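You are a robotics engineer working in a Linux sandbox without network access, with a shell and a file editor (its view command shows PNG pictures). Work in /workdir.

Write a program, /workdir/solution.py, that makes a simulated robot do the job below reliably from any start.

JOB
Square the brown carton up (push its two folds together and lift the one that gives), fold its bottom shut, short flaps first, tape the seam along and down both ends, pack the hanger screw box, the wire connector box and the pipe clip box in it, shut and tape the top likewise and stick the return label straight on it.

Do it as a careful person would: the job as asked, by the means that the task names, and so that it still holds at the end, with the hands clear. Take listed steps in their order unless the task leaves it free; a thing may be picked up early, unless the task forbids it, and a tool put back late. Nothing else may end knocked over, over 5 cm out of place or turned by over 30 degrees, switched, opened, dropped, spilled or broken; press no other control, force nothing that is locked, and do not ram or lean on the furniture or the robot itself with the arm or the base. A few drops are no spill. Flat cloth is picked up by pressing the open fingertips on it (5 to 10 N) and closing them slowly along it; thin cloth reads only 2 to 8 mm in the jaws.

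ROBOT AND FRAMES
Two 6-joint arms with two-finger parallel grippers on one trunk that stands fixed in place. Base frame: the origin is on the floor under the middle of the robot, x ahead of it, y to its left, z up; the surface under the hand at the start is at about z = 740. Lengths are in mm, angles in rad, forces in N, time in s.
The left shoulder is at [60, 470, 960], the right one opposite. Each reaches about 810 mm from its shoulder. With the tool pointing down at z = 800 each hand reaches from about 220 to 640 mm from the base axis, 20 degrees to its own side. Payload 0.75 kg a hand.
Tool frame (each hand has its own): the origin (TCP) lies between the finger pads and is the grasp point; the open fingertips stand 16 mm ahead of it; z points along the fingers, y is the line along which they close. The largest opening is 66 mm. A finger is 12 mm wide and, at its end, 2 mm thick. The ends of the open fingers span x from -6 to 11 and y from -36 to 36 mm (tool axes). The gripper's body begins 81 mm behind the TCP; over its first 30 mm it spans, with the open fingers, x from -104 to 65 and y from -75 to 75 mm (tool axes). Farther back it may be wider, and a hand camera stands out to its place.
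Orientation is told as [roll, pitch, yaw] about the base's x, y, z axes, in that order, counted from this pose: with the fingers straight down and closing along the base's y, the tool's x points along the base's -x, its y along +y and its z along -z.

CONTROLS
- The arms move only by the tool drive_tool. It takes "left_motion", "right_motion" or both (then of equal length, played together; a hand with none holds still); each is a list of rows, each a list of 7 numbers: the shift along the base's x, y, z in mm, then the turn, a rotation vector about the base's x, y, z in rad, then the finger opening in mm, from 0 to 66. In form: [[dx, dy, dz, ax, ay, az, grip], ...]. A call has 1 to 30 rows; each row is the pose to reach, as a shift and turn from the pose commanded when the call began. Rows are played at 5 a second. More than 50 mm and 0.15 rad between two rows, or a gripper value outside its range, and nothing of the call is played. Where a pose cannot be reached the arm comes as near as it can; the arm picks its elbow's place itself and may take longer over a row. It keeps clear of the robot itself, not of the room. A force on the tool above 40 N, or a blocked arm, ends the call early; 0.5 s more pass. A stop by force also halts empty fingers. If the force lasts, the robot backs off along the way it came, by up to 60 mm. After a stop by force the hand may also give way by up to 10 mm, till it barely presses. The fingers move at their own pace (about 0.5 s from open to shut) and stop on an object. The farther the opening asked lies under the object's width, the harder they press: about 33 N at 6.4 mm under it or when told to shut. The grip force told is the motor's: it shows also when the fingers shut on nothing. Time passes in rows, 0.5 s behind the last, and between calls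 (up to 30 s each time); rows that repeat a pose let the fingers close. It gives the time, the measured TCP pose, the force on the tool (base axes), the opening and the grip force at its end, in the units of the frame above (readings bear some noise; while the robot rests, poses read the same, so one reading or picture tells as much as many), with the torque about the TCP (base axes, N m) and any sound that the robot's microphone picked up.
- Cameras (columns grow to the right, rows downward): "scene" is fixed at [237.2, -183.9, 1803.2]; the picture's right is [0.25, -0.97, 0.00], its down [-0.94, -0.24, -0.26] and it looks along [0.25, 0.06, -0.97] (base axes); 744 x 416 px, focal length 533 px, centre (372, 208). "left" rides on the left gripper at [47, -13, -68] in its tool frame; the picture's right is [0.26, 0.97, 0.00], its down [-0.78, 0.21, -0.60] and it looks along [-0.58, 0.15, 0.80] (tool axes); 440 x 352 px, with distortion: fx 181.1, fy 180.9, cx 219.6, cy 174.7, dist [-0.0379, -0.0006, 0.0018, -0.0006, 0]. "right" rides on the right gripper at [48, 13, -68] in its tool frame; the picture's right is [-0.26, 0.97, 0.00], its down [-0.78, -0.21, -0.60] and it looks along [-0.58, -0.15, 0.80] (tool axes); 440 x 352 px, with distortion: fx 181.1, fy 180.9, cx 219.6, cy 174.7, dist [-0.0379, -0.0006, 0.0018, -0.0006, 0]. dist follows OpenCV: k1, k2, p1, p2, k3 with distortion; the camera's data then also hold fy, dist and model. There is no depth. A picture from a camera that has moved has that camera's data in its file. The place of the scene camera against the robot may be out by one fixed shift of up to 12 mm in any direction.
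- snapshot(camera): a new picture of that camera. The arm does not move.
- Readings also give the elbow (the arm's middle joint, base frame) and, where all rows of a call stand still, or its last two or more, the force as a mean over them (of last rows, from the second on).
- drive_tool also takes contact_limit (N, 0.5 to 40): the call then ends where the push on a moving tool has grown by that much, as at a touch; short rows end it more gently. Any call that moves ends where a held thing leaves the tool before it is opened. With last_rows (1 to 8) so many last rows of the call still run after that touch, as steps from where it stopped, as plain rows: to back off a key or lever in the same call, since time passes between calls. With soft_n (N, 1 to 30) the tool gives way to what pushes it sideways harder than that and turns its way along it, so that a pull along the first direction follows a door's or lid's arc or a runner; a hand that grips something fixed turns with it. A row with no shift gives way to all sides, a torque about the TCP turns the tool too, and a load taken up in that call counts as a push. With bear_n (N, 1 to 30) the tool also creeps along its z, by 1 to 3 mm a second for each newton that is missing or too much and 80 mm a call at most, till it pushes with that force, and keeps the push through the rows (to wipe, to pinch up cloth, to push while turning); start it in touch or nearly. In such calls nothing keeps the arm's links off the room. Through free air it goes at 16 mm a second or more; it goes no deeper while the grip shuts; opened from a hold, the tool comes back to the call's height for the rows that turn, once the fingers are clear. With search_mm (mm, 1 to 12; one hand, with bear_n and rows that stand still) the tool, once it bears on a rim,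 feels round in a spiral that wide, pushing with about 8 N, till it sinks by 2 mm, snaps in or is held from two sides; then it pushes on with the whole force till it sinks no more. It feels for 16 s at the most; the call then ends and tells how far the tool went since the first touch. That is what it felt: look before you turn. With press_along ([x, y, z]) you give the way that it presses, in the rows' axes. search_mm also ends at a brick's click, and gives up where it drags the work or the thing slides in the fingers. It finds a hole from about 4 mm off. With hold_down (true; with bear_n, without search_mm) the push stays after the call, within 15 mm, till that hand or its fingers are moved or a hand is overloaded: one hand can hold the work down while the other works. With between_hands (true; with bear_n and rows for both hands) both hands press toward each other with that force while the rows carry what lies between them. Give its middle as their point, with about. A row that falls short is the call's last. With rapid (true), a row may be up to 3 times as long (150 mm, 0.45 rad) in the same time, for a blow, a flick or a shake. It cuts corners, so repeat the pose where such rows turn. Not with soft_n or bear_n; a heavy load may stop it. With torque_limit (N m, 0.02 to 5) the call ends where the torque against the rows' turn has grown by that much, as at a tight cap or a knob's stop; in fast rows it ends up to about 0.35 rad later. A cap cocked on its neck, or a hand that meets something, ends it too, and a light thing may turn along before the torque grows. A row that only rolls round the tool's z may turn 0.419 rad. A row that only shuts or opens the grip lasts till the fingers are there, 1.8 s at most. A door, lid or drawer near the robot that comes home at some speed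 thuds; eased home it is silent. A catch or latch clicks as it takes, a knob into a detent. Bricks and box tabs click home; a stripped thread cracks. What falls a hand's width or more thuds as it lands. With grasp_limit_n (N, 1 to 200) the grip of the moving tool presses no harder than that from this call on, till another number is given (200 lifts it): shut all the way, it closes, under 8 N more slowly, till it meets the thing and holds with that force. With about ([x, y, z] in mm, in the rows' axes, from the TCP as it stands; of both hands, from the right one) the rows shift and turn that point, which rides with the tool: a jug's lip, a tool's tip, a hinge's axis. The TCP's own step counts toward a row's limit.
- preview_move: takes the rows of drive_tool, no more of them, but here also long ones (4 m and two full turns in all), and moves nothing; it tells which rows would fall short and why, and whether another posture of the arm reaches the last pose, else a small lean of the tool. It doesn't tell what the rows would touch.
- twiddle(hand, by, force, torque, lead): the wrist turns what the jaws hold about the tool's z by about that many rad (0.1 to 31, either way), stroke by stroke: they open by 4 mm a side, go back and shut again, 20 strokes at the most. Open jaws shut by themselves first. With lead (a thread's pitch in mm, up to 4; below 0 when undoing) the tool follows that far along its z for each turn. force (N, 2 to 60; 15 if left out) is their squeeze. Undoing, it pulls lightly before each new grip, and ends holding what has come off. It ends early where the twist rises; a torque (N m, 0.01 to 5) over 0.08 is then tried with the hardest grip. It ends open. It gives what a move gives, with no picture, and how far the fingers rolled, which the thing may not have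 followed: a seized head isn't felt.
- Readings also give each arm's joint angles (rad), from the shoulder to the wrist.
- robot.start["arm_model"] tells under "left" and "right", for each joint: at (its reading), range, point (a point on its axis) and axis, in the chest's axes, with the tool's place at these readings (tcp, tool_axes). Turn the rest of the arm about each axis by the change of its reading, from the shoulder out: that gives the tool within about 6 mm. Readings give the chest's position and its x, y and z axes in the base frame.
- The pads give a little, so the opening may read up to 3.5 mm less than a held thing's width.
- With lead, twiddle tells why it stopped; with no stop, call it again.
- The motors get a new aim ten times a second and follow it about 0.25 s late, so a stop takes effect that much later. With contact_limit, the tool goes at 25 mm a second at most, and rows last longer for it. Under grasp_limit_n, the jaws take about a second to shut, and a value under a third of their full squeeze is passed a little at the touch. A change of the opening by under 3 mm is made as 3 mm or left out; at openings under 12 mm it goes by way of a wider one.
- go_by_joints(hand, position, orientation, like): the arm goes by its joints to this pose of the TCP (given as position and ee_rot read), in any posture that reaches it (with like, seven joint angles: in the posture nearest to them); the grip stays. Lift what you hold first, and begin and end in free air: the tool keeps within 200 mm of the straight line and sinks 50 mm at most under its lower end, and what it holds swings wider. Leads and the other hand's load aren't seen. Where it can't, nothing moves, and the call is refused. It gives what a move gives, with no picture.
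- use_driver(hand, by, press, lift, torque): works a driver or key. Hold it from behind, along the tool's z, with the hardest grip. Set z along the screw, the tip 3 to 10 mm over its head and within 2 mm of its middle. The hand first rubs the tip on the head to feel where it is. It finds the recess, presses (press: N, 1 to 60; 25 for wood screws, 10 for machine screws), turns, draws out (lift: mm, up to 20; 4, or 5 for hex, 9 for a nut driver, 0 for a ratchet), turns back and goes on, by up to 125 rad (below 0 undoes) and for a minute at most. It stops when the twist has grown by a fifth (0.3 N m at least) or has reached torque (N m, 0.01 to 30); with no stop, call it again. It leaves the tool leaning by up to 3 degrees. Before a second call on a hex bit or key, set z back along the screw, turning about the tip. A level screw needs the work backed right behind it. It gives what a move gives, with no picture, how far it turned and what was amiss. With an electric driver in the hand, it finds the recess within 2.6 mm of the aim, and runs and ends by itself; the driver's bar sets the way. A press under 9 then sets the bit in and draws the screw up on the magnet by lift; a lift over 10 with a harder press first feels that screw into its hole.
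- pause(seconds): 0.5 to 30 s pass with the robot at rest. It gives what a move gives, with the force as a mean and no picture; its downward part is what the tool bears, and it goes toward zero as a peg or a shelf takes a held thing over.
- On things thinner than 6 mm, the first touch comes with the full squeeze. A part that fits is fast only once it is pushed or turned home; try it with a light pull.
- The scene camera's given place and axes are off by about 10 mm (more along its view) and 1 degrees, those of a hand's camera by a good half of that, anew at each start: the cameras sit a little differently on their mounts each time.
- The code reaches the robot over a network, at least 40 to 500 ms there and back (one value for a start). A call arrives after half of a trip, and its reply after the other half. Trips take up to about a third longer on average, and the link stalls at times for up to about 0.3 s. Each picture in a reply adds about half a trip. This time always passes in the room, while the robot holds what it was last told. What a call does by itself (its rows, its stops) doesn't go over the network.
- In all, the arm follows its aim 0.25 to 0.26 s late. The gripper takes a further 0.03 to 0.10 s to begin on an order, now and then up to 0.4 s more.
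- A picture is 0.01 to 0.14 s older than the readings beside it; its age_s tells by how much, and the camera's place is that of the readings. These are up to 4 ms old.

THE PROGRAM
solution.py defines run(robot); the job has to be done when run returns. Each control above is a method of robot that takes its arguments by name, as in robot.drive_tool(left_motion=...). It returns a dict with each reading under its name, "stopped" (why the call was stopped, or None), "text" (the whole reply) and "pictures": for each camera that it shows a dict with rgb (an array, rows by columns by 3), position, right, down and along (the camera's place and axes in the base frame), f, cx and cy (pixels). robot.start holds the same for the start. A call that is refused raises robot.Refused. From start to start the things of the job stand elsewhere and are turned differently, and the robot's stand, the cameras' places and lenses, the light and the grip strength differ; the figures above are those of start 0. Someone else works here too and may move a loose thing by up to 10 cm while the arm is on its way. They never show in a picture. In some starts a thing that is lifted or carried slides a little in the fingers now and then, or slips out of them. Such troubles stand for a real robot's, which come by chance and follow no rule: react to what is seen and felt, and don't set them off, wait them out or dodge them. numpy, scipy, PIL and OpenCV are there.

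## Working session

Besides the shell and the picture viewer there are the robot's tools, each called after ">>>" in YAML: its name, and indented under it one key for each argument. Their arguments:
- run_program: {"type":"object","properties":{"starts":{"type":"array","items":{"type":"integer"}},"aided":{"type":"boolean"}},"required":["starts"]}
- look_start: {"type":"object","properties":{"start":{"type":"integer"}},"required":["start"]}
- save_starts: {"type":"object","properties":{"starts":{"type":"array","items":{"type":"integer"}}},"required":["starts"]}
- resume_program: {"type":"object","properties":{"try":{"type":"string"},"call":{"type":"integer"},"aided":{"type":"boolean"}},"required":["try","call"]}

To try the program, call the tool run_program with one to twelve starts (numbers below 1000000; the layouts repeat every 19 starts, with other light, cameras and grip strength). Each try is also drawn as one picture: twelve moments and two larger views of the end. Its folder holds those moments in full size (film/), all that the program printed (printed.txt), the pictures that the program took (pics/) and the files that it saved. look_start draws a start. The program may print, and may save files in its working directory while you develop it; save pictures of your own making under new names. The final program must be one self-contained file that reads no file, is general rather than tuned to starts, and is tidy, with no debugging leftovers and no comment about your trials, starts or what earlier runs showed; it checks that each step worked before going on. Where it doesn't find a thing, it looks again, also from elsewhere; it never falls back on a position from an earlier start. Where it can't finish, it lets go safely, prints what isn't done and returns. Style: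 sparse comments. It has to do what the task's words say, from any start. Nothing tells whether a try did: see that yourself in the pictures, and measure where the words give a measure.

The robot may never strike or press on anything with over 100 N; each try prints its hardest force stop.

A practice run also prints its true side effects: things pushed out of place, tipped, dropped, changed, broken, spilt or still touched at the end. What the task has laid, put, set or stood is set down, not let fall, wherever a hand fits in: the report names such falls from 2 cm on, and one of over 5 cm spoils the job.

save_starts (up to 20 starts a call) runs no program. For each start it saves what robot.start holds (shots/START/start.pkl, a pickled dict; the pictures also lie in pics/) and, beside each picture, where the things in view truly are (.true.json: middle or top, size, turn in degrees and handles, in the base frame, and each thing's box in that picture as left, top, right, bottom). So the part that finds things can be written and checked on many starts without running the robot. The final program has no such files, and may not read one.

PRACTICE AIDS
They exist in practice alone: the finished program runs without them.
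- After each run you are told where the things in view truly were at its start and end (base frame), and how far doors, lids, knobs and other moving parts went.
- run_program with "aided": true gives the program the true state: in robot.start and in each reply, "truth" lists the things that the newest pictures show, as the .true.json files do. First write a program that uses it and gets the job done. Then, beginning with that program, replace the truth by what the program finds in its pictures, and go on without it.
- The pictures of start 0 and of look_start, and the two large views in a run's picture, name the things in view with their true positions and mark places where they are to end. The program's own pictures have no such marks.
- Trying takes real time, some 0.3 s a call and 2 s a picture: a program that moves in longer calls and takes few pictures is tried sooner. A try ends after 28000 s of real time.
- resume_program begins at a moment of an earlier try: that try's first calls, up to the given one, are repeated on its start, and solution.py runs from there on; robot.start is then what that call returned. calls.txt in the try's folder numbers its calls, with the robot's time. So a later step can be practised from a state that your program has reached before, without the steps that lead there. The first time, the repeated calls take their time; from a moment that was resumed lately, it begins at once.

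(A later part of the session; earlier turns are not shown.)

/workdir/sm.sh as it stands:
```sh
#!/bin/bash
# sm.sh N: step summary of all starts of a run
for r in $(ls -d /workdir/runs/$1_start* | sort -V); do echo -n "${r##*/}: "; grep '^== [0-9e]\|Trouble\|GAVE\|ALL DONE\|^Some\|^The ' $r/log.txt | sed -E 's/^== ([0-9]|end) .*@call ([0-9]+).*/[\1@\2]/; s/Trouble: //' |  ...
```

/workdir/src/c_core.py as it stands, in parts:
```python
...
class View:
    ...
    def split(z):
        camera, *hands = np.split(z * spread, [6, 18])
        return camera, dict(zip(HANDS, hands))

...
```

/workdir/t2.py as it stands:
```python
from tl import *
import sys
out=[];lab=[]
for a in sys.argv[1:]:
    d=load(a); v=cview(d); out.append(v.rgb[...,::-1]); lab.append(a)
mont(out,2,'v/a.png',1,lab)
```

```bash
cd /workdir && cat tgrip.py; grep -n "Trouble\|^== " runs/135_start98/log.txt | head -40; sed -n '/^== pass2/,/^== 3/p' runs/135_start98/log.txt | cut -c1-190 | head -70
```

```text
from tl import *
import sys
def depth(view,hand,pose,held):
    """width of the handle at the fingertips"""
    o,A=S.hanging_gun(hand,pose,held[0],0,0,0)
    light,red,yellow=view.tones()
    m=np.minimum(S.ramp(red,.25,.5),S.ramp(yellow,.4,.2))
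    ws=[]
    for along in (-10,0,10,20):
        pts=o+along*A[:,0]+np.arange(-35,35,.25)[None,:,None]*A[:,1]
        ws.append((view.sample(m.astype(np.float32),pts)>0).sum()*.25)
    h=abs((view.eye-o)@A[:,2])
    return np.array(ws), h*22/np.median(ws)-h+15
res=[]
for run in sorted(sum((glob.glob(f'/workdir/runs/{r}_start*') for r in sys.argv[1:]),[])):
    txt=run.split('/')[-1]
    for f in sorted(glob.glob(run+'/p/*_right.pkl')):
        d=pickle.load(open(f,'rb'))
        if 'let_hang' not in d['who']: continue
        hand='right'; T={t['name']:t for t in d['truth'] or []}
        if 'red tape gun' not in T or d['jaws'][hand]!=0: continue
        who=d['who'][d['who'].index('let_hang')-1]
        if who=='take_gun': continue
        t=T['red tape gun']; c=np.array(t['centre']); h=np.array(t['handles'][0]); a=S.unit(c-h); p,R=d['pose'][hand]
        w=S.unit(np.cross(a,-S.SIDE[hand]*R[:,1])); u=S.turn(w,-10.3)@a; A=np.stack([u,np.cross(w,u),w],1); off=(h-p-16*R[:,2])@A
        d=load(f); v=cview(d)
        e=S.handle_distance(v,(p,R))
        txt+=f" {who[:3]}{off[2]:.0f}/{e:.0f}"; res.append((off[2],e))
    print(txt)
r=np.array(res); r=r[np.isfinite(r).all(1)]; print(np.median(r[:,1]-r[:,0]),np.std(r[:,1]-r[:,0]))
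1:== 0 clear the table @call 0 pics 0 clock 0 real 0 cpu 0
106:== 1 square the carton up @call 113 pics 30 clock 240 real 347 cpu 44
187:== 2 shut and tape its bottom @call 186 pics 40 clock 384 real 552 cpu 53
212:== long @call 212 pics 42 clock 423 real 605 cpu 56
277:== tape @call 261 pics 44 clock 505 real 728 cpu 58
290:== strip1 @call 274 pics 48 clock 529 real 769 cpu 60
333:== pass1 @call 296 pics 50 clock 567 real 839 cpu 61
354:== strip2 @call 318 pics 55 clock 603 real 889 cpu 62
404:== pass2 @call 347 pics 58 clock 655 real 975 cpu 64
422:== back @call 367 pics 62 clock 688 real 1015 cpu 65
427:Trouble: an arm was stopped on its way.
440:== 3 turn it over @call 383 pics 69 clock 716 real 1053 cpu 68
461:== 4 open its top @call 403 pics 72 clock 762 real 1128 cpu 72
483:== 5 pack the wire connector box @call 425 pics 74 clock 804 real 1194 cpu 75
511:== 6 pack the pipe clip box @call 446 pics 77 clock 843 real 1243 cpu 78
541:== 7 pack the hanger screw box @call 468 pics 80 clock 880 real 1291 cpu 81
569:== 8 shut and tape its top @call 489 pics 83 clock 918 real 1343 cpu 84
595:== long @call 515 pics 85 clock 958 real 1414 cpu 86
655:== tape @call 559 pics 87 clock 1036 real 1576 cpu 89
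664:Trouble: the tape gun is not to be seen.
715:== tape @call 613 pics 96 clock 1137 real 1774 cpu 97
724:Trouble: the tape gun is not to be seen.
758:== tape @call 651 pics 102 clock 1206 real 1913 cpu 102
767:Trouble: the tape gun is not to be seen.
801:== tape @call 689 pics 108 clock 1275 real 2053 cpu 107
810:Trouble: the tape gun is not to be seen.
844:== tape @call 727 pics 114 clock 1344 real 2192 cpu 112
853:Trouble: the tape gun is not to be seen.
886:== tape @call 764 pics 120 clock 1410 real 2332 cpu 118
895:Trouble: the tape gun is not to be seen.
900:== end @call 776 pics 124 clock 1431 real 2372 cpu 120
== pass2 @call 347 pics 58 clock 655 real 975 cpu 64
#348 R(378,-200,993) lag(7,6,41) F(6,4,-2) g66
#349 L(263,-107,1164) lag(2,7,47) F(1,-1,1) g22 R(266,-282,1252) lag(1,4,33) F(1,-1,-3) g66
#350 L(274,-101,1161) lag(2,18,69) F(8,-16,-2) g22
#351 L(272,-93,1181) lag(1,18,69) F(8,-13,-4) g22
#352 L(271,-93,1182) lag(2,17,68) F(6,-11,-6) g22
#353 L(271,-92,1183) lag(2,17,68) F(6,-10,-5) g22
   held share 0.52 [ 76.  -36.3   1.8  12.8]
#357 R(217,-176,1281) lag(8,6,36) F(-5,-6,-11) g66
#358 R(234,-152,1278) lag(8,8,38) F(-4,-6,-7) g66
#359 R(248,-136,1277) lag(7,8,39) F(-5,-6,-10) g66
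#360 R(267,-91,1242) lag(7,9,35) F(-0,-3,0) g66
#361 R(269,-88,1239) lag(7,10,33) F(1,-0,5) g66
#362 R(270,-85,1236) lag(7,7,37) F(-1,-1,0) g22
   short -11.1
#364 L(270,-90,1190) lag(3,15,61) F(2,-3,-4) g66
#365 L(268,49,1213) lag(6,15,44) F(7,-8,2) g66
#366 L(284,458,1052) lag(11,17,42) F(8,-0,3) g66
== back @call 367 pics 62 clock 688 real 1015 cpu 65
#368 R(271,-85,1232) lag(5,7,40) F(-6,-8,-6) g22
#369 R(271,-85,1231) lag(5,7,41) F(3,3,3) g22
   held share 0.60 [ 28.5   7.5   0.4 -15.6]
#372 R(561,-796,1048) lag(11,14,44) F(7,-7,3) g0 !!stopped in row 23 (right hand): the held thing left the tool; the comm {'heard': 'thud'}
Trouble: an arm was stopped on its way.

#373 L(295,465,1081) lag(0,1,0) F(0,-1,0) g66 R(545,-808,1038) lag(-1,4,10) F(13,-14,2) g0
#374 L(290,470,1086) lag(-0,-0,5) F(1,0,-6) g66 R(265,-570,1099) lag(-5,1,-12) F(5,-2,3) g0
  standing (393,-25,875) 85 moved (1,-9) err ? l90 r96 f*90 b*90 []
excess 58.2 (395,-60,875) 90
  standing (390,-25,875) 85 moved (-3,-0) err ? l90 r96 f90 b90 []
#380 L(402,194,973) lag(5,-7,4) F(-8,4,-0) g66 R(372,-242,978) lag(1,2,4) F(1,-1,4) g66
   tape 1 [29 27 25 23 21 17 14 10  6  4  4  7  0  0  0  0]
   tape 1 [33 32 32 31 30 30 29 28 27 25 22 21 20 17 12 11]
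   tape -1 [29 30 31 31 31 31 31 31 31 30 30 30  0  0  0  0]
   tape -1 [61 62 63 63 62 63 61 60 61 62 62 62 41 40 38 40]
#383 L(292,469,1086) lag(-1,4,7) F(7,-0,3) g66 R(262,-567,1083) lag(-2,-2,5) F(1,-0,-5) g66
== 3 turn it over @call 383 pics 69 clock 716 real 1053 cpu 68
```

```bash
cd /workdir && ls runs/135_start98/p | grep png | awk -F_ '$1>350 && $1<575' | tr '\n' ' '; sed -n '655,666p' runs/135_start98/log.txt | cut -c1-150
```

```text
0354_left.png 0355_scene.png 0356_right.png 0363_right.png 0370_right.png 0371_scene.png 0377_scene.png 0378_scene.png 0379_scene.png 0381_left.png 0382_right.png 0384_scene.png 0396_scene.png 0403_scene.png 0404_scene.png 0425_scene.png 0426_scene.png 0428_left.png 0437_scene.png 0447_scene.png 0449_left.png 0458_scene.png 0469_scene.png 0471_left.png 0480_scene.png 0490_scene.png 0515_scene.png 0529_scene.png 0559_scene.png 0561_right.png 0563_right.png 0565_right.png 0567_right.png 0572_scene.png == tape @call 559 pics 87 clock 1036 real 1576 cpu 89
#560 R(440,-830,890) lag(6,-5,12) F(-9,8,0) g56
   share 0.00 [ -30. -314.   42.]
#562 R(340,-642,1035) lag(-1,3,4) F(6,-4,4) g66
   share 0.00 [ -30. -314.   42.]
#564 R(340,-501,1034) lag(-2,1,5) F(6,-2,4) g66
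   share 0.00 [ -30. -314.   42.]
#566 R(338,-779,1034) lag(4,-1,7) F(-5,7,-4) g66
   share 0.00 [ -30. -314.   42.]
Trouble: the tape gun is not to be seen.

#568 L(411,93,994) lag(8,4,25) F(-0,-0,-7) g66 R(335,-781,1033) lag(-2,2,1) F(4,-5,3) g66
```

```bash
cd /workdir && python3 t2.py 135_start98/0363 135_start98/0370 135_start98/0561 135_start98/0563 135_start98/0567 135_start98/0377
```

```text
(no output)
```

View /workdir/v/a.png

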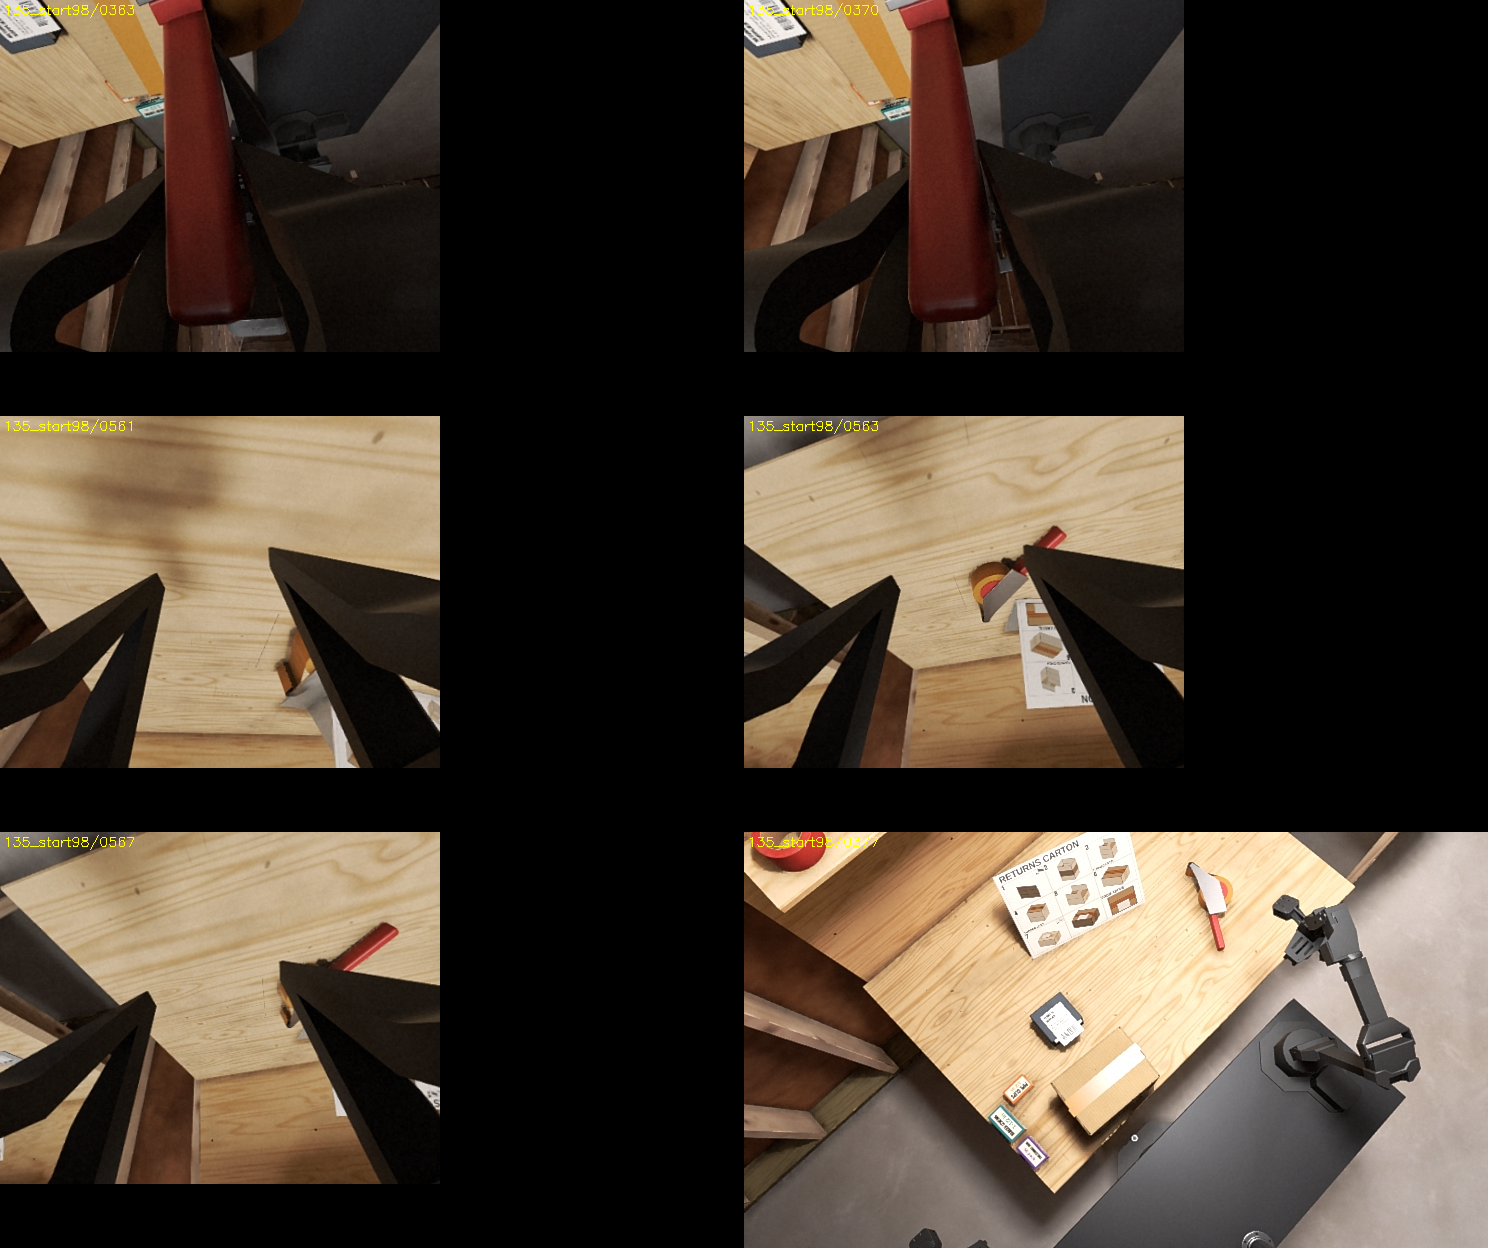

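```bash
cd /workdir && for r in $(ls -d runs/1[0-3]*_start* | sort -V); do awk -v r=${r##*/} '/^== /{m=$2" "$3} /held thing left|slipped from|thud/{print r, "["m"]", substr($0,1,150)}' $r/log.txt 2>/dev/null; done | cut -c1-200 | tail -50
```

```text
119_start26 [1 square] #387 R(323,-187,842) lag(5,22,39) F(-9,-22,-18) g66 bear7 {'heard': 'thud, thud'}
119_start26 [1 square] #428 L(281,453,1088) lag(16,21,9) F(6,-1,3) g0 {'heard': 'thud'}
119_start26 [1 square] #503 L(283,456,1086) lag(15,17,12) F(6,-1,4) g0 {'heard': 'thud, thud'}
119_start26 [1 square] #537 L(292,482,794) lag(6,4,2) F(1,-1,-9) g0 {'heard': 'thud, thud'}
119_start33 [1 square] Trouble: the carton slipped from the hands.
120_start22 [1 square] Trouble: the carton slipped from the hands.
120_start23 [1 square] Trouble: the carton slipped from the hands.
120_start27 [1 square] Trouble: the carton slipped from the hands.
123_start20 [] #347 R(553,-582,947) lag(-11,5,20) F(4,-0,1) g0 !!stopped in row 4 (right hand): the held thing left the tool; the comma
124_start41 [1 square] Trouble: the carton slipped from the hands.
124_start42 [1 square] Trouble: the carton slipped from the hands.
124_start44 [1 square] Trouble: the carton slipped from the hands.
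124_start46 [0 clear] #56 L(371,172,841) lag(4,-4,4) F(3,-3,1) g24 !!stopped in row 4 (left hand): the held thing left the tool; the comman
124_start46 [0 clear] #124 L(359,8,831) lag(3,-5,23) F(-3,4,-1) g15 !!stopped in row 5 (left hand): the held thing left the tool; the comman
124_start46 [0 clear] #125 L(359,8,831) lag(9,-12,-61) F(-7,9,-0) g0 !!stopped in row 1 (left hand): the held thing left the tool; the comman
124_start52 [strip2 @call] #357 L(369,67,1018) lag(2,-13,45) F(-2,-0,0) g0 !!stopped in row 2 (left hand): the held thing left the tool; the comman {'heard': 'rip, snap'}
124_start52 [strip2 @call] Trouble: the tape gun slipped from the fingers.
127_start40 [9 stick] Trouble: the carton slipped from the hands.
127_start41 [1 square] Trouble: the carton slipped from the hands.
127_start42 [1 square] Trouble: the carton slipped from the hands.
127_start45 [1 square] Trouble: the carton slipped from the hands.
127_start45 [2 shut] Trouble: the carton slipped from the hands.
127_start45 [2 shut] Trouble: the carton slipped from the hands.
127_start45 [2 shut] Trouble: the carton slipped from the hands.
127_start45 [2 shut] Trouble: the carton slipped from the hands.
127_start45 [2 shut] Trouble: the carton slipped from the hands.
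127_start46 [0 clear] #115 L(361,10,832) lag(4,-5,23) F(1,-3,1) g16 !!stopped in row 5 (left hand): the held thing left the tool; the comman
127_start46 [0 clear] #116 L(361,9,831) lag(8,-14,-61) F(-2,1,1) g0 !!stopped in row 1 (left hand): the held thing left the tool; the comman
127_start46 [5 pack] #558 L(486,247,838) lag(7,-3,20) F(-4,2,-1) g18 !!stopped in row 4 (left hand): the held thing left the tool; the comman
127_start47 [0 clear] #69 R(268,-6,770) lag(2,5,1) F(-2,-6,4) g66 {'heard': 'thud, thud'}
127_start52 [strip2 @call] #442 L(132,252,1213) lag(18,2,-3) F(-2,-1,4) g66 {'heard': 'thud'}
127_start53 [7 pack] #880 L(396,313,843) lag(5,-4,11) F(-2,1,-1) g15 !!stopped in row 4 (left hand): the held thing left the tool; the comman
128_start62 [0 clear] #71 L(506,96,829) lag(3,-6,18) F(-1,1,-1) g0 !!stopped in row 5 (left hand): the held thing left the tool; the comman
128_start63 [1 square] Trouble: the carton slipped from the hands.
129_start63 [] the carton slipped from the hands
130_start63 [] the carton slipped from the hands
131_start63 [] the carton slipped from the hands
132_start63 [] the carton slipped from the hands
134_start77 [back @call] #371 R(557,-581,951) lag(-94,2,-126) F(-1,1,-1) g0 !!stopped in row 3 (right hand): the held thing left the tool; the comma
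134_start79 [7 pack] #489 L(521,261,835) lag(6,-2,188) F(-4,2,-0) g14 !!stopped in row 1 (left hand): the held thing left the tool; the comman
134_start79 [7 pack] Trouble: the hanger screw box slipped from the fingers.
134_start85 [0 clear] #79 L(466,60,917) lag(-34,273,6) F(4,-5,1) g10 !!stopped in row 6 (left hand): the held thing left the tool; the comman {'heard': 'thud'}
134_start85 [back @call] #363 R(605,-641,1058) lag(2,19,31) F(1,-0,2) g0 !!stopped in row 21 (right hand): the held thing left the tool; the comm {'heard': 'thud'}
134_start86 [0 clear] #44 L(390,157,840) lag(5,-5,8) F(-0,1,-1) g0 !!stopped in row 4 (left hand): the held thing left the tool; the comman
134_start86 [back @call] #365 R(556,-640,978) lag(8,8,36) F(0,0,2) g0 !!stopped in row 3 (right hand): the held thing left the tool; the comma
135_start93 [6 pack] #740 L(514,315,883) lag(6,-2,36) F(13,-7,-4) g49 {'heard': 'thud'}
135_start96 [tape @call] #463 R(470,-574,841) lag(14,8,262) F(2,-0,-0) g0 !!stopped in row 5 (right hand): the held thing left the tool; the comma
135_start96 [tape @call] Trouble: the tape gun slipped from the fingers.
135_start97 [back @call] #1027 R(479,-650,944) lag(-48,-15,-124) F(-1,0,-1) g0 !!stopped in row 8 (right hand): the held thing left the tool; the comma
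135_start98 [back @call] #372 R(561,-796,1048) lag(11,14,44) F(7,-7,3) g0 !!stopped in row 23 (right hand): the held thing left the tool; the comm {'heard': 'thud'}
```

```bash
cd /workdir && ./sm.sh 134 300; sed -n '/^== 8/,/^== 9/p' runs/135_start91/log.txt | grep -v '^#' | cut -c1-150 | sed -n '20,150p'
```

```text
134_start76: [0@0] [1@94] [2@165] [3@367] [4@387] [5@409] [6@430] [7@503] [8@524] [9@716] ALL DONE [end@795] 

134_start77: [0@0] [1@94] [2@176] the tape gun is not to be seen. the tape gun is not to be seen. the tape gun is not to be seen. the tape gun is not to be seen. the tape gun is not to be seen. the tape gun is not to be seen. GAVE UP [end@550] 

134_start78: [0@0] [1@95] the fold did not give. [2@254] [3@461] [4@481] [5@503] [6@523] [7@545] [8@566] [9@764] ALL DONE [end@877] 

134_start79: [0@0] [1@126] [2@197] [3@394] [4@414] [5@436] [6@457] [7@478] the hanger screw box slipped from the fingers. [8@516] [9@718] ALL DONE [end@800] 

134_start80: [0@0] [1@105] [2@207] [3@405] [4@425] [5@447] [6@468] [7@489] [8@510] [9@708] ALL DONE [end@834] 

134_start81: [0@0] [1@60] [2@131] the carton is not where it stood. [3@351] [4@373] [5@395] [6@416] the pipe clip box could not be picked up. the pipe clip box could not be picked up. the pipe clip box could not be picked up. the pipe clip box could not be picked up. the pipe clip box could not be picked up. [7@

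134_start82: [0@0] an arm was stopped on its way. [1@123] [2@258] an arm was stopped on its way. an arm was stopped on its way. an arm was stopped on its way. an arm was stopped on its way. an arm was stopped on its way. an arm was stopped on its way. GAVE UP an arm was stopped on its way. an arm was stopped on 

134_start83: [0@0] [1@92] [2@208] the tape does not take. some of the seam is bare. [3@585] [4@605] [5@627] [6@647] [7@669] [8@688] [9@882] ALL DONE [end@963] 

134_start84: [0@0] the pipe clip box could not be picked up. the pipe clip box could not be picked up. the pipe clip box could not be picked up. the pipe clip box could not be picked up. the pipe clip box could not be picked up. the pipe clip box could not be picked up. GAVE UP [end@874] 

134_start85: [0@0] an arm was stopped on its way. [1@107] [2@180] an arm was stopped on its way. [3@374] [4@394] [5@416] [6@437] [7@459] [8@478] the tape gun is not to be seen. the tape gun is not to be seen. the tape gun is not to be seen. the tape gun is not to be seen. the tape gun is not to be seen. the tape

134_start86: [0@0] [1@106] [2@177] the tape gun is not to be seen. [3@404] [4@426] [5@448] [6@469] [7@491] [8@511] the tape gun is not to be seen. the tape gun is not to be seen. the tape gun is not to be seen. the tape gun is not to be seen. the tape gun is not to be seen. the tape gun is not to be seen. GAVE U

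134_start87: [0@0] [1@93] [2@164] [3@361] [4@381] [5@402] [6@423] [7@449] [8@470] [9@665] ALL DONE [end@750] 

     70 [64.3 23.9] 12.0
    flap down 4.2
    straddle 11.3
  standing (400,-1,793) 88 moved (-0,-1) err (2,0,0) l96/98 r95/90 f*91/90 b*91/90 [88.1]
== tape @call 556 pics 86 clock 987 real 1409 cpu 74
   share 0.69 [ 479.2 -691.7   30.3]
   held share 0.70 [30.3 12.5 -0.2 -4.3]
  standing (400,-1,793) 88 moved (0,0) err (2,0,-0) l96/98 r95/90 f91/90 b91/90 [88.1]
== strip1 @call 569 pics 90 clock 1011 real 1454 cpu 76
   ((-12, 150, 18), []) est (-5,-2,131)  g22
   held share 0.63 [30.  11.6  2.3 -4.3]
   ((-12, 100, 18), []) est (-12,1,101)  g22
   held share 0.65 [30.4  8.7  3.8 -4.3]
off [-7.1  2.5 18.6] [124.4 -27.2 219.7]
   ((-12, 60, 18), []) est (-16,2,70)  g22
   ((-12, 50, 18), ['rip']) est (-18,4,66)  g22
   ((-12, 27, 18), []) est (-20,4,51)  g22
   ((20, 27, 18), ['rip']) est (13,1,43)  g23
   ((52, 27, 18), ['rip']) est (43,0,43)  g23
   ((84, 23, 16), []) est (74,2,43)  g23
   ((114, 17, 14), ['rip']) est (103,-1,42)  g23
   ((152, 17, 9), []) est (146,-4,23)  g23
   ((141, 24, 4), []) est (135,-3,30)  g23
   ((0,), []) est (128,12,29)  g23
   ((46,), []) est (127,8,39)  g23
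   ((28,), []) est (127,6,33)  g23
   ((10,), []) est (127,1,8)  g23
   ((0,), []) est (127,6,6)  g23
   ((46,), []) est (126,7,41)  g23
   ((28,), []) est (127,6,34)  g23
   ((10,), []) est (127,0,8)  g23
   ((117, 33, 60), ['snap, rip, snap']) est (115,-33,28)  g23
   ((245, 140, 70), []) est (227,-37,141)  g23
== pass1 @call 593 pics 92 clock 1053 real 1547 cpu 77
   held share 0.72 [ 25.9   4.8   3.5 -11.9]
   short 0
   held share 0.70 [ 35.8 -24.6  -3.8  11.2]
== strip2 @call 615 pics 97 clock 1088 real 1596 cpu 78
  standing (399,11,793) 91 moved (-1,12) err (2,1,1) l96/98 r95/90 f*90/90 b*91/90 [88.1]
   ((-12, 150, 18), []) est (2,-25,103)  g22
   held share 0.31 [ 34.4 -31.7   2.3  16.4]
   ((-12, 100, 18), []) est (-8,-8,92)  g22
   held share 0.18 [ 34.5 -29.9   3.1  16.8]
   ((-12, 100, 18), []) est (-13,-0,98)  g22
   held share 0.16 [ 34.6 -31.4   5.   16.5]
off [-17.3  33.3  55.7] [126.4  26.  170.1]
   ((-12, 60, 18), []) est (-16,5,70)  g22
   ((-12, 50, 18), []) est (-19,6,70)  g22
   ((-12, 40, 18), ['rip']) est (-21,8,67)  g22
   ((-12, 17, 18), []) est (-22,9,49)  g23
   ((20, 17, 18), ['rip']) est (4,7,49)  g23
   ((52, 17, 18), ['rip']) est (37,5,49)  g23
   ((84, 13, 16), ['rip']) est (70,3,48)  g23
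   ((114, 13, 14), ['rip']) est (101,2,49)  g23
   ((152, 13, 9), ['rip']) est (144,-5,27)  g22
   ((141, 16, 4), []) est (134,-6,31)  g22
   ((0,), ['rip']) est (130,10,30)  g22
   ((46,), ['rip', 'rip']) est (130,5,37)  g22
   ((28,), ['rip', 'rip']) est (129,5,37)  g23
   ((10,), ['rip', 'rip', 'rip, snap, rip']) est (128,-2,10)  g23
   ((133, 22, 60), ['rip, snap']) est (124,-16,28)  g23
   ((245, 140, 70), []) est (220,-17,152)  g23
== pass2 @call 645 pics 101 clock 1142 real 1715 cpu 80
   held share 0.45 [ 67.6 -35.1   0.4  17.3]
   short -8.7
== back @call 665 pics 105 clock 1176 real 1766 cpu 81
   held share 0.73 [ 36.3  11.7   0.1 -11. ]
   share 0.69 [ 477.9 -693.1   30.1]
   gun off by [-3.6 -1.5  0. ] 2.1
== check @call 680 pics 108 clock 1204 real 1802 cpu 82
  standing (400,12,793) 90 moved (1,0) err ? l96 r95 f90 b91 []
   tape 1 [52 52 54 55 55 54 55 55 56 55 56 57  0  0  0  0]
   tape 1 [43 43 43 43 43 42 42 41 39 34 29 19 15 14 11 11]
   tape -1 [52 51 50 50 49 48 48 48 46 44 43 43  6  3  5 15]
   tape -1 [60 60 60 61 61 61 62 62 62 62 63 64  1  1  1  8]
Trouble: some of the seam is bare.

  standing (400,12,793) 90 moved (0,1) err ? l96 r95 f*91 b*89 []
excess 0.6 (390,0,793) 90
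  standing (399,11,793) 90 moved (-1,-1) err ? l96 r95 f91 b89 []
   tape 1 [51 53 54 52 54 54 55 56 55 56 57 57  0  0  0  0]
   tape 1 [45 44 45 45 45 45 44 42 40 35 27 19 16 12 12 11]
   tape -1 [51 52 51 50 49 49 48 46 46 45 43 42  5  2  4 14]
   tape -1 [60 60 60 60 60 60 61 61 61 62 62 63  1  1  0  7]
== tape @call 702 pics 117 clock 1242 real 1845 cpu 85
   share 0.69 [ 477.9 -694.4   30.8]
   held share 0.69 [26.6  8.9 -0.6 -4.4]
  standing (401,11,793) 90 moved (2,-1) err (3,1,1) l96/98 r95/90 f91/90 b89/90 [88.1]
== strip1 @call 715 pics 121 clock 1264 real 1897 cpu 88
   ((-12, 150, 18), []) est (-8,-1,132)  g22
   held share 0.61 [24.5 10.1  3.6 -6.8]
   ((-12, 100, 18), []) est (-12,-3,103)  g22
   held share 0.59 [24.6  8.6  3.  -7.4]
off [-4.2  0.9 18.3] [106.2 -28.  229.8]
   ((-12, 60, 18), []) est (-12,1,70)  g22
   ((-12, 50, 18), []) est (-15,1,66)  g22
   ((-12, 40, 18), ['rip']) est (-16,4,60)  g22
   ((-12, 13, 18), ['rip']) est (-19,2,40)  g23
   ((20, 13, 18), ['rip']) est (9,0,39)  g23
   ((52, 13, 18), ['rip']) est (42,-0,39)  g23
   ((84, 9, 16), ['rip']) est (76,0,39)  g23
   ((114, 9, 14), ['rip']) est (103,-3,38)  g23
   ((152, 9, 9), []) est (148,-3,16)  g23
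   ((141, 23, 4), []) est (138,-4,30)  g23
   ((0,), []) est (127,11,29)  g23
   ((46,), []) est (126,8,39)  g23
   ((28,), []) est (126,6,34)  g23
   ((10,), []) est (127,3,8)  g23
   ((0,), []) est (126,8,7)  g23
   ((46,), []) est (125,8,39)  g23
   ((28,), []) est (125,7,36)  g23
   ((10,), []) est (126,3,8)  g23
   ((113, 30, 60), ['snap, rip, snap']) est (113,-32,25)  g23
   ((245, 140, 70), []) est (228,-35,145)  g23
== pass1 @call 740 pics 123 clock 1308 real 2000 cpu 88
== back @call 743 pics 123 clock 1314 real 2012 cpu 88
   held share 0.58 [39.9 12.4 -0.  -1.5]
   share 0.69 [ 479.3 -679.9   30.7]
   gun off by [-2.8 12.5  0. ] 2.7
== check @call 758 pics 126 clock 1342 real 2050 cpu 90
  standing (400,11,793) 90 moved (-0,1) err ? l96 r95 f91 b89 []
   tape 1 [51 53 54 55 55 55 55 56 56 56 56 58  0  0  0  0]
   tape 1 [46 45 46 46 46 45 44 44 41 37 29 20 13 14 11 11]
   tape -1 [51 51 51 50 50 50 49 46 47 46 44 43  6  1  2 12]
   tape -1 [60 60 61 61 61 61 61 62 62 62 63 64  1  1  1  6]
Trouble: some of the seam is bare.

  standing (400,11,793) 89 moved (-1,0) err ? l96 r95 f*91 b*90 []
excess 1.1 (390,0,793) 90
  standing (401,11,793) 90 moved (1,-0) err ? l96 r95 f91 b90 []
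   tape 1 [50 55 54 54 55 55 55 55 56 58 56 57  0  0  0  0]
```

```bash
cd /workdir && diff -r src_bak_2330 src | cut -c1-220
```

```text
diff -r src_bak_2330/a_base.py src/a_base.py
239,240c239,240
<             rolls = -SIDE[h] * vec(*self.read[h + '_joint angles'][4::2])
<             a[3::2] = rolls + wrap(a[3::2] - rolls, 2 * np.pi)
---
>             wrist = vec(*self.read[h + '_joint angles'][4:]) * (-SIDE[h], 1, -SIDE[h])
>             a[3:] = wrist + min((wrap(q - wrist, 2 * np.pi) for q in (a[3:], a[3:] * (1, -1, 1) + (np.pi, 0, np.pi))), key=norm)
diff -r src_bak_2330/c_core.py src/c_core.py
431c431
<                                borderType=cv2.BORDER_CONSTANT) for code in range(1, EDGES) if code in canvas)
---
>                                borderType=cv2.BORDER_CONSTANT) for code in range(1, EDGES + 8 * flat) if code in canvas)
535a536,544
> 
> 
> def handle_distance(view, pose):
>     """How far from the right hand's camera the gun hangs in the fingers, from the width of its handle."""
>     p, R = pose
>     _, red, yellow = view.tones()
>     points = p + TIP * R[:, 2] - np.arange(5, 26, 5)[:, None, None] * Z + np.arange(-35, 35, .25)[:, None] * R[:, 1]
>     width = np.median((view.sample(np.minimum(ramp(red, .25, .5), ramp(yellow, .4, .2)), points) > 0).sum(1)) / 4
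>     return norm((view.eye - p - TIP * R[:, 2])[:2]) * 22 / max(width, 10)
diff -r src_bak_2330/c_eyes.py src/c_eyes.py
133a134,136
>     def see_handle(self):
>         return handle_distance(self.view('right'), self.pose('right'))
> 
diff -r src_bak_2330/d_steps.py src/d_steps.py
779c779
<         self.held = vec(np.degrees(np.arctan2(down[0], down[2])), along, 0, 0)
---
>         self.held = vec(np.degrees(np.arctan2(down[0], down[2])), along, 0, 10 * SIDE[hand])
791c791,792
<             if -1 < -SIDE[hand] * joints(hand, *pose)[3] < 2.7:
---
>             roll, bend = joints(hand, *pose)[3:5] * (-SIDE[hand], 1)
>             if -1 < roll < 2.7 and (bend > .55 or bend * np.sin(roll) > .2):
822c823
<         up = next((up for up in range(60, 5, -10) if 'rip' in roll((-12, up, 18))), None)
---
>         up = next((up for up in range(60, -25, -10) if 'rip' in roll((-12, up, 18))), None)
871c872,875
<         for _ in range(3):
---
>         if giver == 'right':
>             self.handle_seat = self.see_handle()
>         deeper = 11
>         for last in False, False, True:
873c877
<             goal = origin + (ROLLER_AT[0] - LEVER[taker]) * axes[:, 0] - (13 * back if taker == 'left' else 3 * back - 11 * Y)
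---
>             goal = origin + (ROLLER_AT[0] - LEVER[taker]) * axes[:, 0] - (13 * back if taker == 'left' else 3 * back - deeper * Y)
881c885,889
<                 break
---
>                 short = self.see_handle() - self.handle_seat if taker == 'right' else 0
>                 log('   short', short)
>                 if short < 6 or last:
>                     break
>                 deeper += min(short, 12)
diff -r src_bak_2330/e_run.py src/e_run.py
9c9
<     print('The carton is packed, taped and labelled.')
---
>     print('The carton is packed, taped and labelled.' + ' The tape gun is not back in its place.' * job.gun_lost)
```

```bash
cd /workdir && cat > strips.py <<'E'
import sys,glob,re
for run in sorted(sum((glob.glob(f'/workdir/runs/{r}_start*') for r in sys.argv[1:]),[])):
    L=open(run+'/log.txt').read().split('\n'); cur=None; step=''; out=[]
    for l in L:
        if l.startswith('== '):
            if l[3].isdigit(): step=l[3]
            if cur: out.append(cur); cur=None
            if 'strip' in l: cur=f"{run.split('_')[-1]} s{step} {'R' if 'strip1' in l else 'L'}@{l.split('@call ')[1].split()[0]} "
        elif cur is not None:
            m=re.match(r"\s+\(\((.*?)\), \[(.*)\]\) est \((.*?)\)",l)
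            if m:
                a=[int(x) for x in m[1].split(',') if x.strip()]; snd=m[2]
                s=('r' if 'rip' in snd.split('snap')[0] else '')+('S' if 'snap' in snd else '')+('r' if 'snap' in snd and 'rip' in snd.split('snap',1)[1] else '')
                if len(a)==1 and a[0]==0: cur+=f' |{m[3].split(",")[0]}:'
                if a[0]!=-12 or s: cur+=(s or '.')+' '
            m=re.match(r"\s+held share \S+ \[\s*(\S+)",l)
            if m: lean=m[1]
            if l.startswith('off'): cur+=f'lean{lean} '
        if 'seam is bare' in l: out.append('      BARE')
    print('\n'.join(out))
E
python3 strips.py 135
```

```text
start88 s2 R@277 lean28.7 r r r r r r .  |130:. r r r S . 
start88 s2 L@321 lean37. r r r r r . .  |135:r r r r S . 
start88 s8 R@573 lean30.3 r r r r r r .  |131:r r r rSr S . 
start88 s8 L@617 lean36.3 r r r r r r r .  |132:r r r r Sr . 
start89 s2 R@271 lean27.7 r r r r r . .  |125:r r r r Sr S 
start89 s2 L@315 lean32.6 r r r r r r r .  |131:r r r r S . 
start89 s8 R@597 lean27.6 r r r r r r . .  |128:r r r rSr S . 
start89 s8 L@641 lean35.6 r r r r r r .  |132:r r r r rSr . 
start90 s2 R@296 lean29.6 r r r r r r .  |133:r r r r S . 
start90 s2 L@340 lean28.1 r r r r r r . .  |126:r r r r S . 
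start90 s8 R@615 lean29. r r r r r r r .  |128:. . . r Sr . 
start90 s8 L@659 lean27.5 r r r r r r .  |129:r r r r Sr . 
      BARE
start91 s2 R@248 lean23.7 r r r r r . .  |123:. . r r S . 
start91 s2 L@291 lean33. r r r r r r r .  |132:r r r r S . 
start91 s8 R@569 lean30.4 r r r . r . .  |128:. . . .  |127:. . . . Sr . 
start91 s8 L@615 lean34.6 r r r r r r .  |130:r r r rSr rS . 
      BARE
start91 s8 R@715 lean24.6 r r r r r r . .  |127:. . . .  |126:. . . . Sr . 
      BARE
start91 s8 R@793 lean25. r r r r r r . .  |129:. . . .  |129:. . . . Sr . 
      BARE
start91 s8 R@869 lean26. r r r r r r . .  |126:. . . .  |125:. . . . Sr . 
start92 s2 R@280 lean25.9 r r r r r r . .  |125:r r r r S . 
start92 s2 L@324 lean37.3 r r r r r r r .  |129:r r r r S . 
start92 s8 R@585 lean24. r r r r r . Sr .  |126:r r r r Sr . 
start92 s8 L@631 lean36.6 r r r r r r r .  |131:r r r r rS . 
start93 s2 R@242 lean25.3 r r r r r r . .  |126:Sr Sr Sr Sr  |126:. . . . S . 
start93 s2 L@289 lean35.5 r r r r r r .  |124:. . . .  |120:. . . . S . 
      BARE
start93 s2 L@422 lean36.7 r r r r r r r .  |126:. Sr Sr Sr  |124:. . . . S . 
      BARE
start93 s2 L@536 lean32.7 r r r r r r r .  |129:r r r r S . 
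start94 s2 R@249 lean27.5 r r r r r r .  |126:. . . .  |125:. . . . S . 
start94 s2 L@297 lean36.6 r r r r r . .  |129:r r r r S . 
      BARE
start94 s2 R@435 lean25.5 r r r r r r r .  |128:r r r r S . 
start94 s2 L@477 lean35.5 r r r r r . .  |126:r r r r rS . 
start94 s8 R@740 lean25.8 r r r r r r r .  |124:. . . rSr S . 
start94 s8 L@784 lean36.4 r r r r r . .  |130:r r r r Sr . 
start95 s2 R@244 lean21.5 r r r r r r r .  |126:. r r r S . 
start95 s2 L@287 lean35.5 r r r r r r r .  |132:r r r r S . 
start95 s8 R@546 lean21.2 r r r r . r r .  |126:Sr Sr Sr Sr  |126:. rSr rSr rSr S . 
start95 s8 L@591 lean27.8 r r r r r r r .  |134:r r r rSr rS . 
      BARE
start95 s8 R@691 lean23.6 r r r r r r r .  |126:r r r rSr S . 
start96 s2 R@244 lean29.1 r r r r r r .  |130:. . . .  |127:. . . . S . 
start96 s2 L@291 lean30.2 r r r r r . .  |128:. . r r S . 
      BARE
start96 s2 R@391 lean30.5 r r r r r r . .  |129:. . . .  |127:. . . Sr S . 
      BARE
start96 s2 R@539 lean26.3 r r r r r r r .  |127:r r r r S . 
start96 s2 L@582 
start97 s2 R@307 lean28.1 r r r r r r r .  |127:r r r r S . 
start97 s2 L@350 lean26.7 r r r r r r r  |139:. r r r S . 
start97 s8 R@610 lean27.7 r r r r r r r .  |132:r r r rSr rS . 
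start97 s8 L@653 lean25.8 r r r r r r r  |137:. r r r S . 
start98 s2 R@274 lean27.4 r r r r r r r .  |125:r r r r S . 
start98 s2 L@318 lean35.5 r r r r r r . .  |127:r r r r S . 
start99 s2 R@296 lean25.8 r r r r r r r .  |128:r r r r S . 
start99 s2 L@339 lean33. r r r r r r .  |131:r r r r S . 
start99 s8 R@607 lean26.8 r r r r r r . .  |123:. . . .  |123:. . . . Sr . 
start99 s8 L@655 lean33.8 r r r r r r r .  |129:r r r r Sr . 
      BARE
start99 s8 R@765 lean27.5 r r r r r r r .  |122:. . . .  |122:. . . . Sr . 
      BARE
start99 s8 R@844 lean27.1 r r r r r r r .  |125:. . . .  |125:. . . . Sr . 
      BARE
start99 s8 R@922 lean26.5 r r r r r r r .  |124:r r r rSr rS . 
```

```bash
cd /workdir && sed -n '/^== strip1 @call 715/,/^== pass1/p' runs/135_start91/log.txt | cut -c1-150 | tail -32; sed -n '/^== strip1 @call 922/,/^== pass1/p' runs/135_start99/log.txt | cut -c1-150 | tail -22;  sed -n '/^== strip1 @call 844/,/^== pass1/p' runs/135_start99/log.txt | cut -c1-150 | tail -30
```

```text
#725 R(396,-266,930) lag(-0,-3,-1) F(8,3,-1) g23 {'heard': 'rip'}
   ((52, 13, 18), ['rip']) est (42,-0,39)  g23
#726 R(395,-303,921) lag(-0,-1,-3) F(-1,2,7) g23 {'heard': 'rip'}
   ((84, 9, 16), ['rip']) est (76,0,39)  g23
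#727 R(393,-335,910) lag(3,-3,-1) F(-4,3,7) g23 {'heard': 'rip'}
   ((114, 9, 14), ['rip']) est (103,-3,38)  g23
#728 R(393,-382,881) lag(5,-0,8) F(-5,3,2) g23
   ((152, 9, 9), []) est (148,-3,16)  g23
#729 L(412,96,860) lag(-8,9,0) F(-7,6,29) g66 bear24
#730 R(391,-377,874) lag(3,0,7) F(-5,2,1) g23
   ((141, 23, 4), []) est (138,-4,30)  g23
#731 R(398,-365,874) lag(-3,-11,6) F(1,-6,-5) g23 bear6.0
   ((0,), []) est (127,11,29)  g23
#732 R(393,-364,886) lag(-5,-1,10) F(4,-6,-15) g23 bear6.0
   ((46,), []) est (126,8,39)  g23
#733 R(391,-364,881) lag(-7,0,5) F(4,-7,0) g23 bear6.0
   ((28,), []) est (126,6,34)  g23
#734 R(386,-364,856) lag(-5,1,6) F(-3,-7,3) g23 bear6.0
   ((10,), []) est (127,3,8)  g23
#735 R(388,-363,855) lag(-7,-0,5) F(-0,-11,-1) g23 bear9.0
   ((0,), []) est (126,8,7)  g23
#736 R(385,-362,889) lag(-10,-0,9) F(5,-11,-15) g23 bear9.0
   ((46,), []) est (125,8,39)  g23
#737 R(383,-362,884) lag(-12,1,4) F(4,-12,1) g23 bear9.0
   ((28,), []) est (125,7,36)  g23
#738 R(377,-362,858) lag(-10,1,6) F(-2,-11,3) g23 bear9.0
   ((10,), []) est (126,3,8)  g23
#739 R(367,-191,1057) lag(14,-24,14) F(-6,-9,-10) g23 {'heard': 'snap, rip, snap'}
   ((113, 30, 60), ['snap, rip, snap']) est (113,-32,25)  g23
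#740 R(366,-273,1186) lag(2,-22,13) F(-6,-3,-11) g23
   ((245, 140, 70), []) est (228,-35,145)  g23
== pass1 @call 740 pics 123 clock 1308 real 2000 cpu 88
#933 R(394,-313,920) lag(-2,-2,-4) F(2,1,8) g23 {'heard': 'rip'}
   ((84, 1, 16), ['rip']) est (72,2,33)  g23
#934 R(391,-346,911) lag(0,-2,-3) F(-4,3,7) g23 {'heard': 'rip'}
   ((114, 1, 14), ['rip']) est (101,-4,33)  g23
#935 R(392,-393,881) lag(2,-1,4) F(-5,3,1) g23 {'heard': 'rip'}
   ((152, 1, 9), ['rip']) est (146,-2,10)  g23
#936 L(410,87,861) lag(-7,9,0) F(-6,4,29) g66 bear24
#937 R(390,-389,880) lag(2,1,3) F(-2,-0,2) g23
   ((141, 21, 4), []) est (137,-3,30)  g23
#938 R(395,-376,879) lag(-4,-12,4) F(1,-8,-5) g23 bear8.0 {'heard': 'rip'}
   ((0,), ['rip']) est (124,11,28)  g23
#939 R(389,-375,893) lag(-5,-1,9) F(4,-7,-14) g23 bear8.0
   ((46,), ['rip']) est (124,9,38)  g23
#940 R(387,-375,889) lag(-8,-0,2) F(3,-9,1) g23 bear8.0
   ((28,), ['rip']) est (124,8,35)  g23
#941 R(381,-375,863) lag(-6,-1,3) F(-2,-11,3) g23 bear8.0 {'heard': 'snap, rip'}
   ((10,), ['rip', 'snap, rip']) est (124,4,9)  g23
#942 R(373,-201,1065) lag(-7,-2,10) F(-6,-8,-10) g23 {'heard': 'rip, snap'}
   ((116, 29, 60), ['rip, snap']) est (119,-22,26)  g23
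#943 R(373,-277,1194) lag(-2,-14,12) F(-6,-3,-12) g23
   ((245, 140, 70), []) est (226,-25,145)  g23
== pass1 @call 943 pics 173 clock 1591 real 2591 cpu 117
#855 R(394,-314,920) lag(-0,-2,-2) F(-3,2,7) g23 {'heard': 'rip'}
   ((84, 5, 16), ['rip']) est (70,-1,35)  g23
#856 R(394,-346,911) lag(0,-3,-2) F(-4,2,8) g23 {'heard': 'rip'}
   ((114, 5, 14), ['rip']) est (100,-2,36)  g23
#857 R(393,-393,883) lag(3,-2,5) F(-3,3,2) g23 {'heard': 'rip'}
   ((152, 5, 9), ['rip']) est (145,-2,12)  g23
#858 L(409,90,861) lag(-6,7,1) F(-6,5,28) g66 bear24
#859 R(391,-388,878) lag(3,-1,5) F(-2,1,2) g23
   ((141, 23, 4), []) est (134,-4,30)  g23
#860 R(397,-379,878) lag(-3,-10,5) F(1,-9,-3) g23 bear7.0
   ((0,), []) est (125,12,29)  g23
#861 R(391,-377,890) lag(-5,-2,10) F(5,-6,-14) g23 bear7.0
   ((46,), []) est (125,8,37)  g23
#862 R(388,-378,888) lag(-7,0,3) F(3,-8,1) g23 bear7.0
   ((28,), []) est (125,6,36)  g23
#863 R(383,-378,861) lag(-5,-1,4) F(-3,-8,3) g23 bear7.0
   ((10,), []) est (125,3,10)  g23
#864 R(384,-377,860) lag(-7,-1,5) F(-0,-12,-2) g23 bear10.0
   ((0,), []) est (125,6,8)  g23
#865 R(382,-375,893) lag(-9,-2,11) F(4,-11,-15) g23 bear10.0
   ((46,), []) est (124,6,36)  g23
#866 R(380,-376,891) lag(-10,-0,4) F(3,-12,1) g23 bear10.0
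   ((28,), []) est (124,6,36)  g23
#867 R(376,-376,865) lag(-9,-1,4) F(-2,-13,4) g23 bear10.0
   ((10,), []) est (124,4,11)  g23
#868 R(366,-200,1067) lag(-9,-6,12) F(-6,-10,-10) g23 {'heard': 'snap, rip, rip, snap'}
   ((116, 33, 60), ['snap, rip, rip, snap']) est (115,-29,27)  g23
#869 R(364,-273,1195) lag(-2,-21,11) F(-6,-1,-10) g23
   ((245, 140, 70), []) est (219,-35,146)  g23
== pass1 @call 869 pics 155 clock 1464 real 2360 cpu 110
```

```bash
cd /workdir && python3 strips.py 134 127 124 | awk '{ if ($0 ~ /BARE/) b++; else {n++; split($0,a,"|"); if (a[2] !~ /:r r r/ && a[2] !~ /:\. r r/) {print; k++}} } END {print n, k, b}'
```

```text
start38 s2 R@258 lean25.6 r r r r r r . .  |127:r . . r S . 
start38 s2 L@300 lean27.1 r r r r r r . .  |134:r . . r S . 
start38 s8 R@575 lean30.6 r r r r . r r .  |128:. . . Sr rS . 
start38 s8 L@616 lean30. r r r r r r .  |135:r . . rSr S . 
start38 s8 R@712 lean30.1 r r r r r r .  |125:. . . . Sr . 
start38 s8 R@805 lean26.8 r r r r r r r .  |125:. . . . Sr S 
start38 s8 R@879 lean26.8 r r r r r r .  |125:r . . rSr S . 
start39 s2 R@236 lean20.9 r r r r r r .  |128:r . . r S . 
start39 s8 R@539 lean18.2 r r r r r . .  |126:r . . rSr S . 
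start39 s8 L@582 lean24.8 r r r r r r . .  |129:r . r Sr S . 

start42 s2 R@277 lean28.7 r r r r r r .  |133:. . . . S . 
start42 s2 L@323 lean25. 
start43 s2 R@239 lean24.3 r r r r r . .  |114:. . . r Sr S 
start43 s2 L@281 lean30.7 r r r r . r .  |136:. . r r S . 
start43 s8 R@558 lean28.2 r r r . Sr . .  |120:. . . . Sr . 
start43 s8 L@601 lean31.7 r r r r r r .  |134:r . . r Sr . 
start43 s8 R@701 lean26.6 r r r . r . .  |123:. . r rSr rS . 
start44 s2 R@317 lean31.8 r r r r r r .  |137:. . r r S . 
start44 s2 L@360 lean28.6 r r r r r r . .  |135:r . . r S . 
start44 s8 R@711 lean31.1 r r r r r r .  |136:r r . r Sr . 
start44 s8 L@754 lean25.4 r r r r r r . .  |130:Sr r . . r S 
start45 s2 R@345 lean-20. 
start45 s2 R@431 lean-23.1 
start45 s2 R@518 lean-17.8 
start45 s2 R@604 lean-28.4 
start45 s2 R@691 lean-23.1 
start46 s2 R@364 lean3. 
start46 s2 R@437 lean1.5 
start46 s2 R@511 lean4.7 
start46 s2 R@585 lean2.6 
start46 s2 R@658 lean3.5 
start48 s2 R@253 lean28.1 r r r r r r r .  |124:r . . r S . 
start48 s2 L@296 lean30.8 r r r r r r .  |130:. . r r S . 
start48 s8 R@560 lean28.5 r r r . r . .  |127:r . . rSr S . 
start48 s8 L@601 lean28.6 r r r r r r r .  |128:r . . rSr S . 
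start49 s2 R@267 lean30.8 r r r r r r . .  |129:. . r . S . 
start49 s2 L@309 lean33.3 r r r r r r r .  |135:. r . r S . 
start49 s8 R@588 lean30.4 r r r . Sr . .  |131:r . . rSr r S 
start49 s8 L@628 lean32.8 r r r r r . .  |132:r r . r Sr . 
start49 s8 R@747 lean31. r r r r r . Sr .  |129:r . . . Sr . 
start49 s8 R@821 lean27.6 r r r r r r . .  |130:. . . rSr S . 
start52 s2 R@300 lean32.1 r r r r r . .  |129:r . . r S . 
start52 s2 L@342 lean13.3 rS 
start54 s2 R@283 lean29.7 r r r r r r . .  |115:. . . r S . 
start54 s2 L@326 lean30.5 r r r r r r .  |130:r . . r S . 
start54 s8 R@605 lean31.5 r r r r r r . .  |128:r . r rSr S . 
start54 s8 L@647 lean31.2 r r r r r r .  |131:r r . r Sr . 




start46 s2 L@399 lean32.7 r r r r r r r .  |133:. . r r S . 

start50 s2 L@390 lean40.4 
start50 s2 L@513 lean37.7 r r r . . S . . . . . . .  |120:. . . .  |108:. . . . . . 
start50 s2 L@672 lean40. r r r . . S . . . . . . .  |129:. . . .  |116:. . . . . . 
start51 s2 L@298 lean44.2 
start51 s2 L@406 lean39.7 
start51 s2 L@513 lean38.5 
start51 s2 L@621 lean39.1 
start51 s2 L@726 lean41.2 
start51 s8 L@1180 lean44.5 
start51 s8 L@1289 lean41.7 
start51 s8 L@1395 lean40.5 
start51 s8 L@1500 lean38.7 
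start51 s8 L@1606 lean38.7 
start51 s8 L@1712 lean39.6 
start52 s2 R@284 lean28.5 r r r r r . .  |123:. . r r S . 
start52 s2 L@349 lean34.6 
start53 s2 L@573 lean37.2 
start53 s8 R@987 lean24.7 r r r r r r r .  |130:. . r rSr S . 
start55 s2 L@367 lean35.7 r r r r r r r .  |127:. . . r S . 
start77 s2 R@264 lean26. r . . Sr Sr . . . Sr r .  |130:. . . .  |129:. . . . S . 
start77 s2 L@315 lean36.8 r r r r r r r .  |129:. . r r S . 
start79 s8 R@600 lean30. r r r r r . .  |125:. . . .  |124:. . . . Sr . 
start82 s2 R@345 lean33. r . r r r . .  |124:. . Sr Sr  |123:. . . . . . 
start83 s2 R@295 lean17.3 

start87 s2 R@252 lean24.4 r r r r r r r .  |130:. . r r S . 
129 80 8
```

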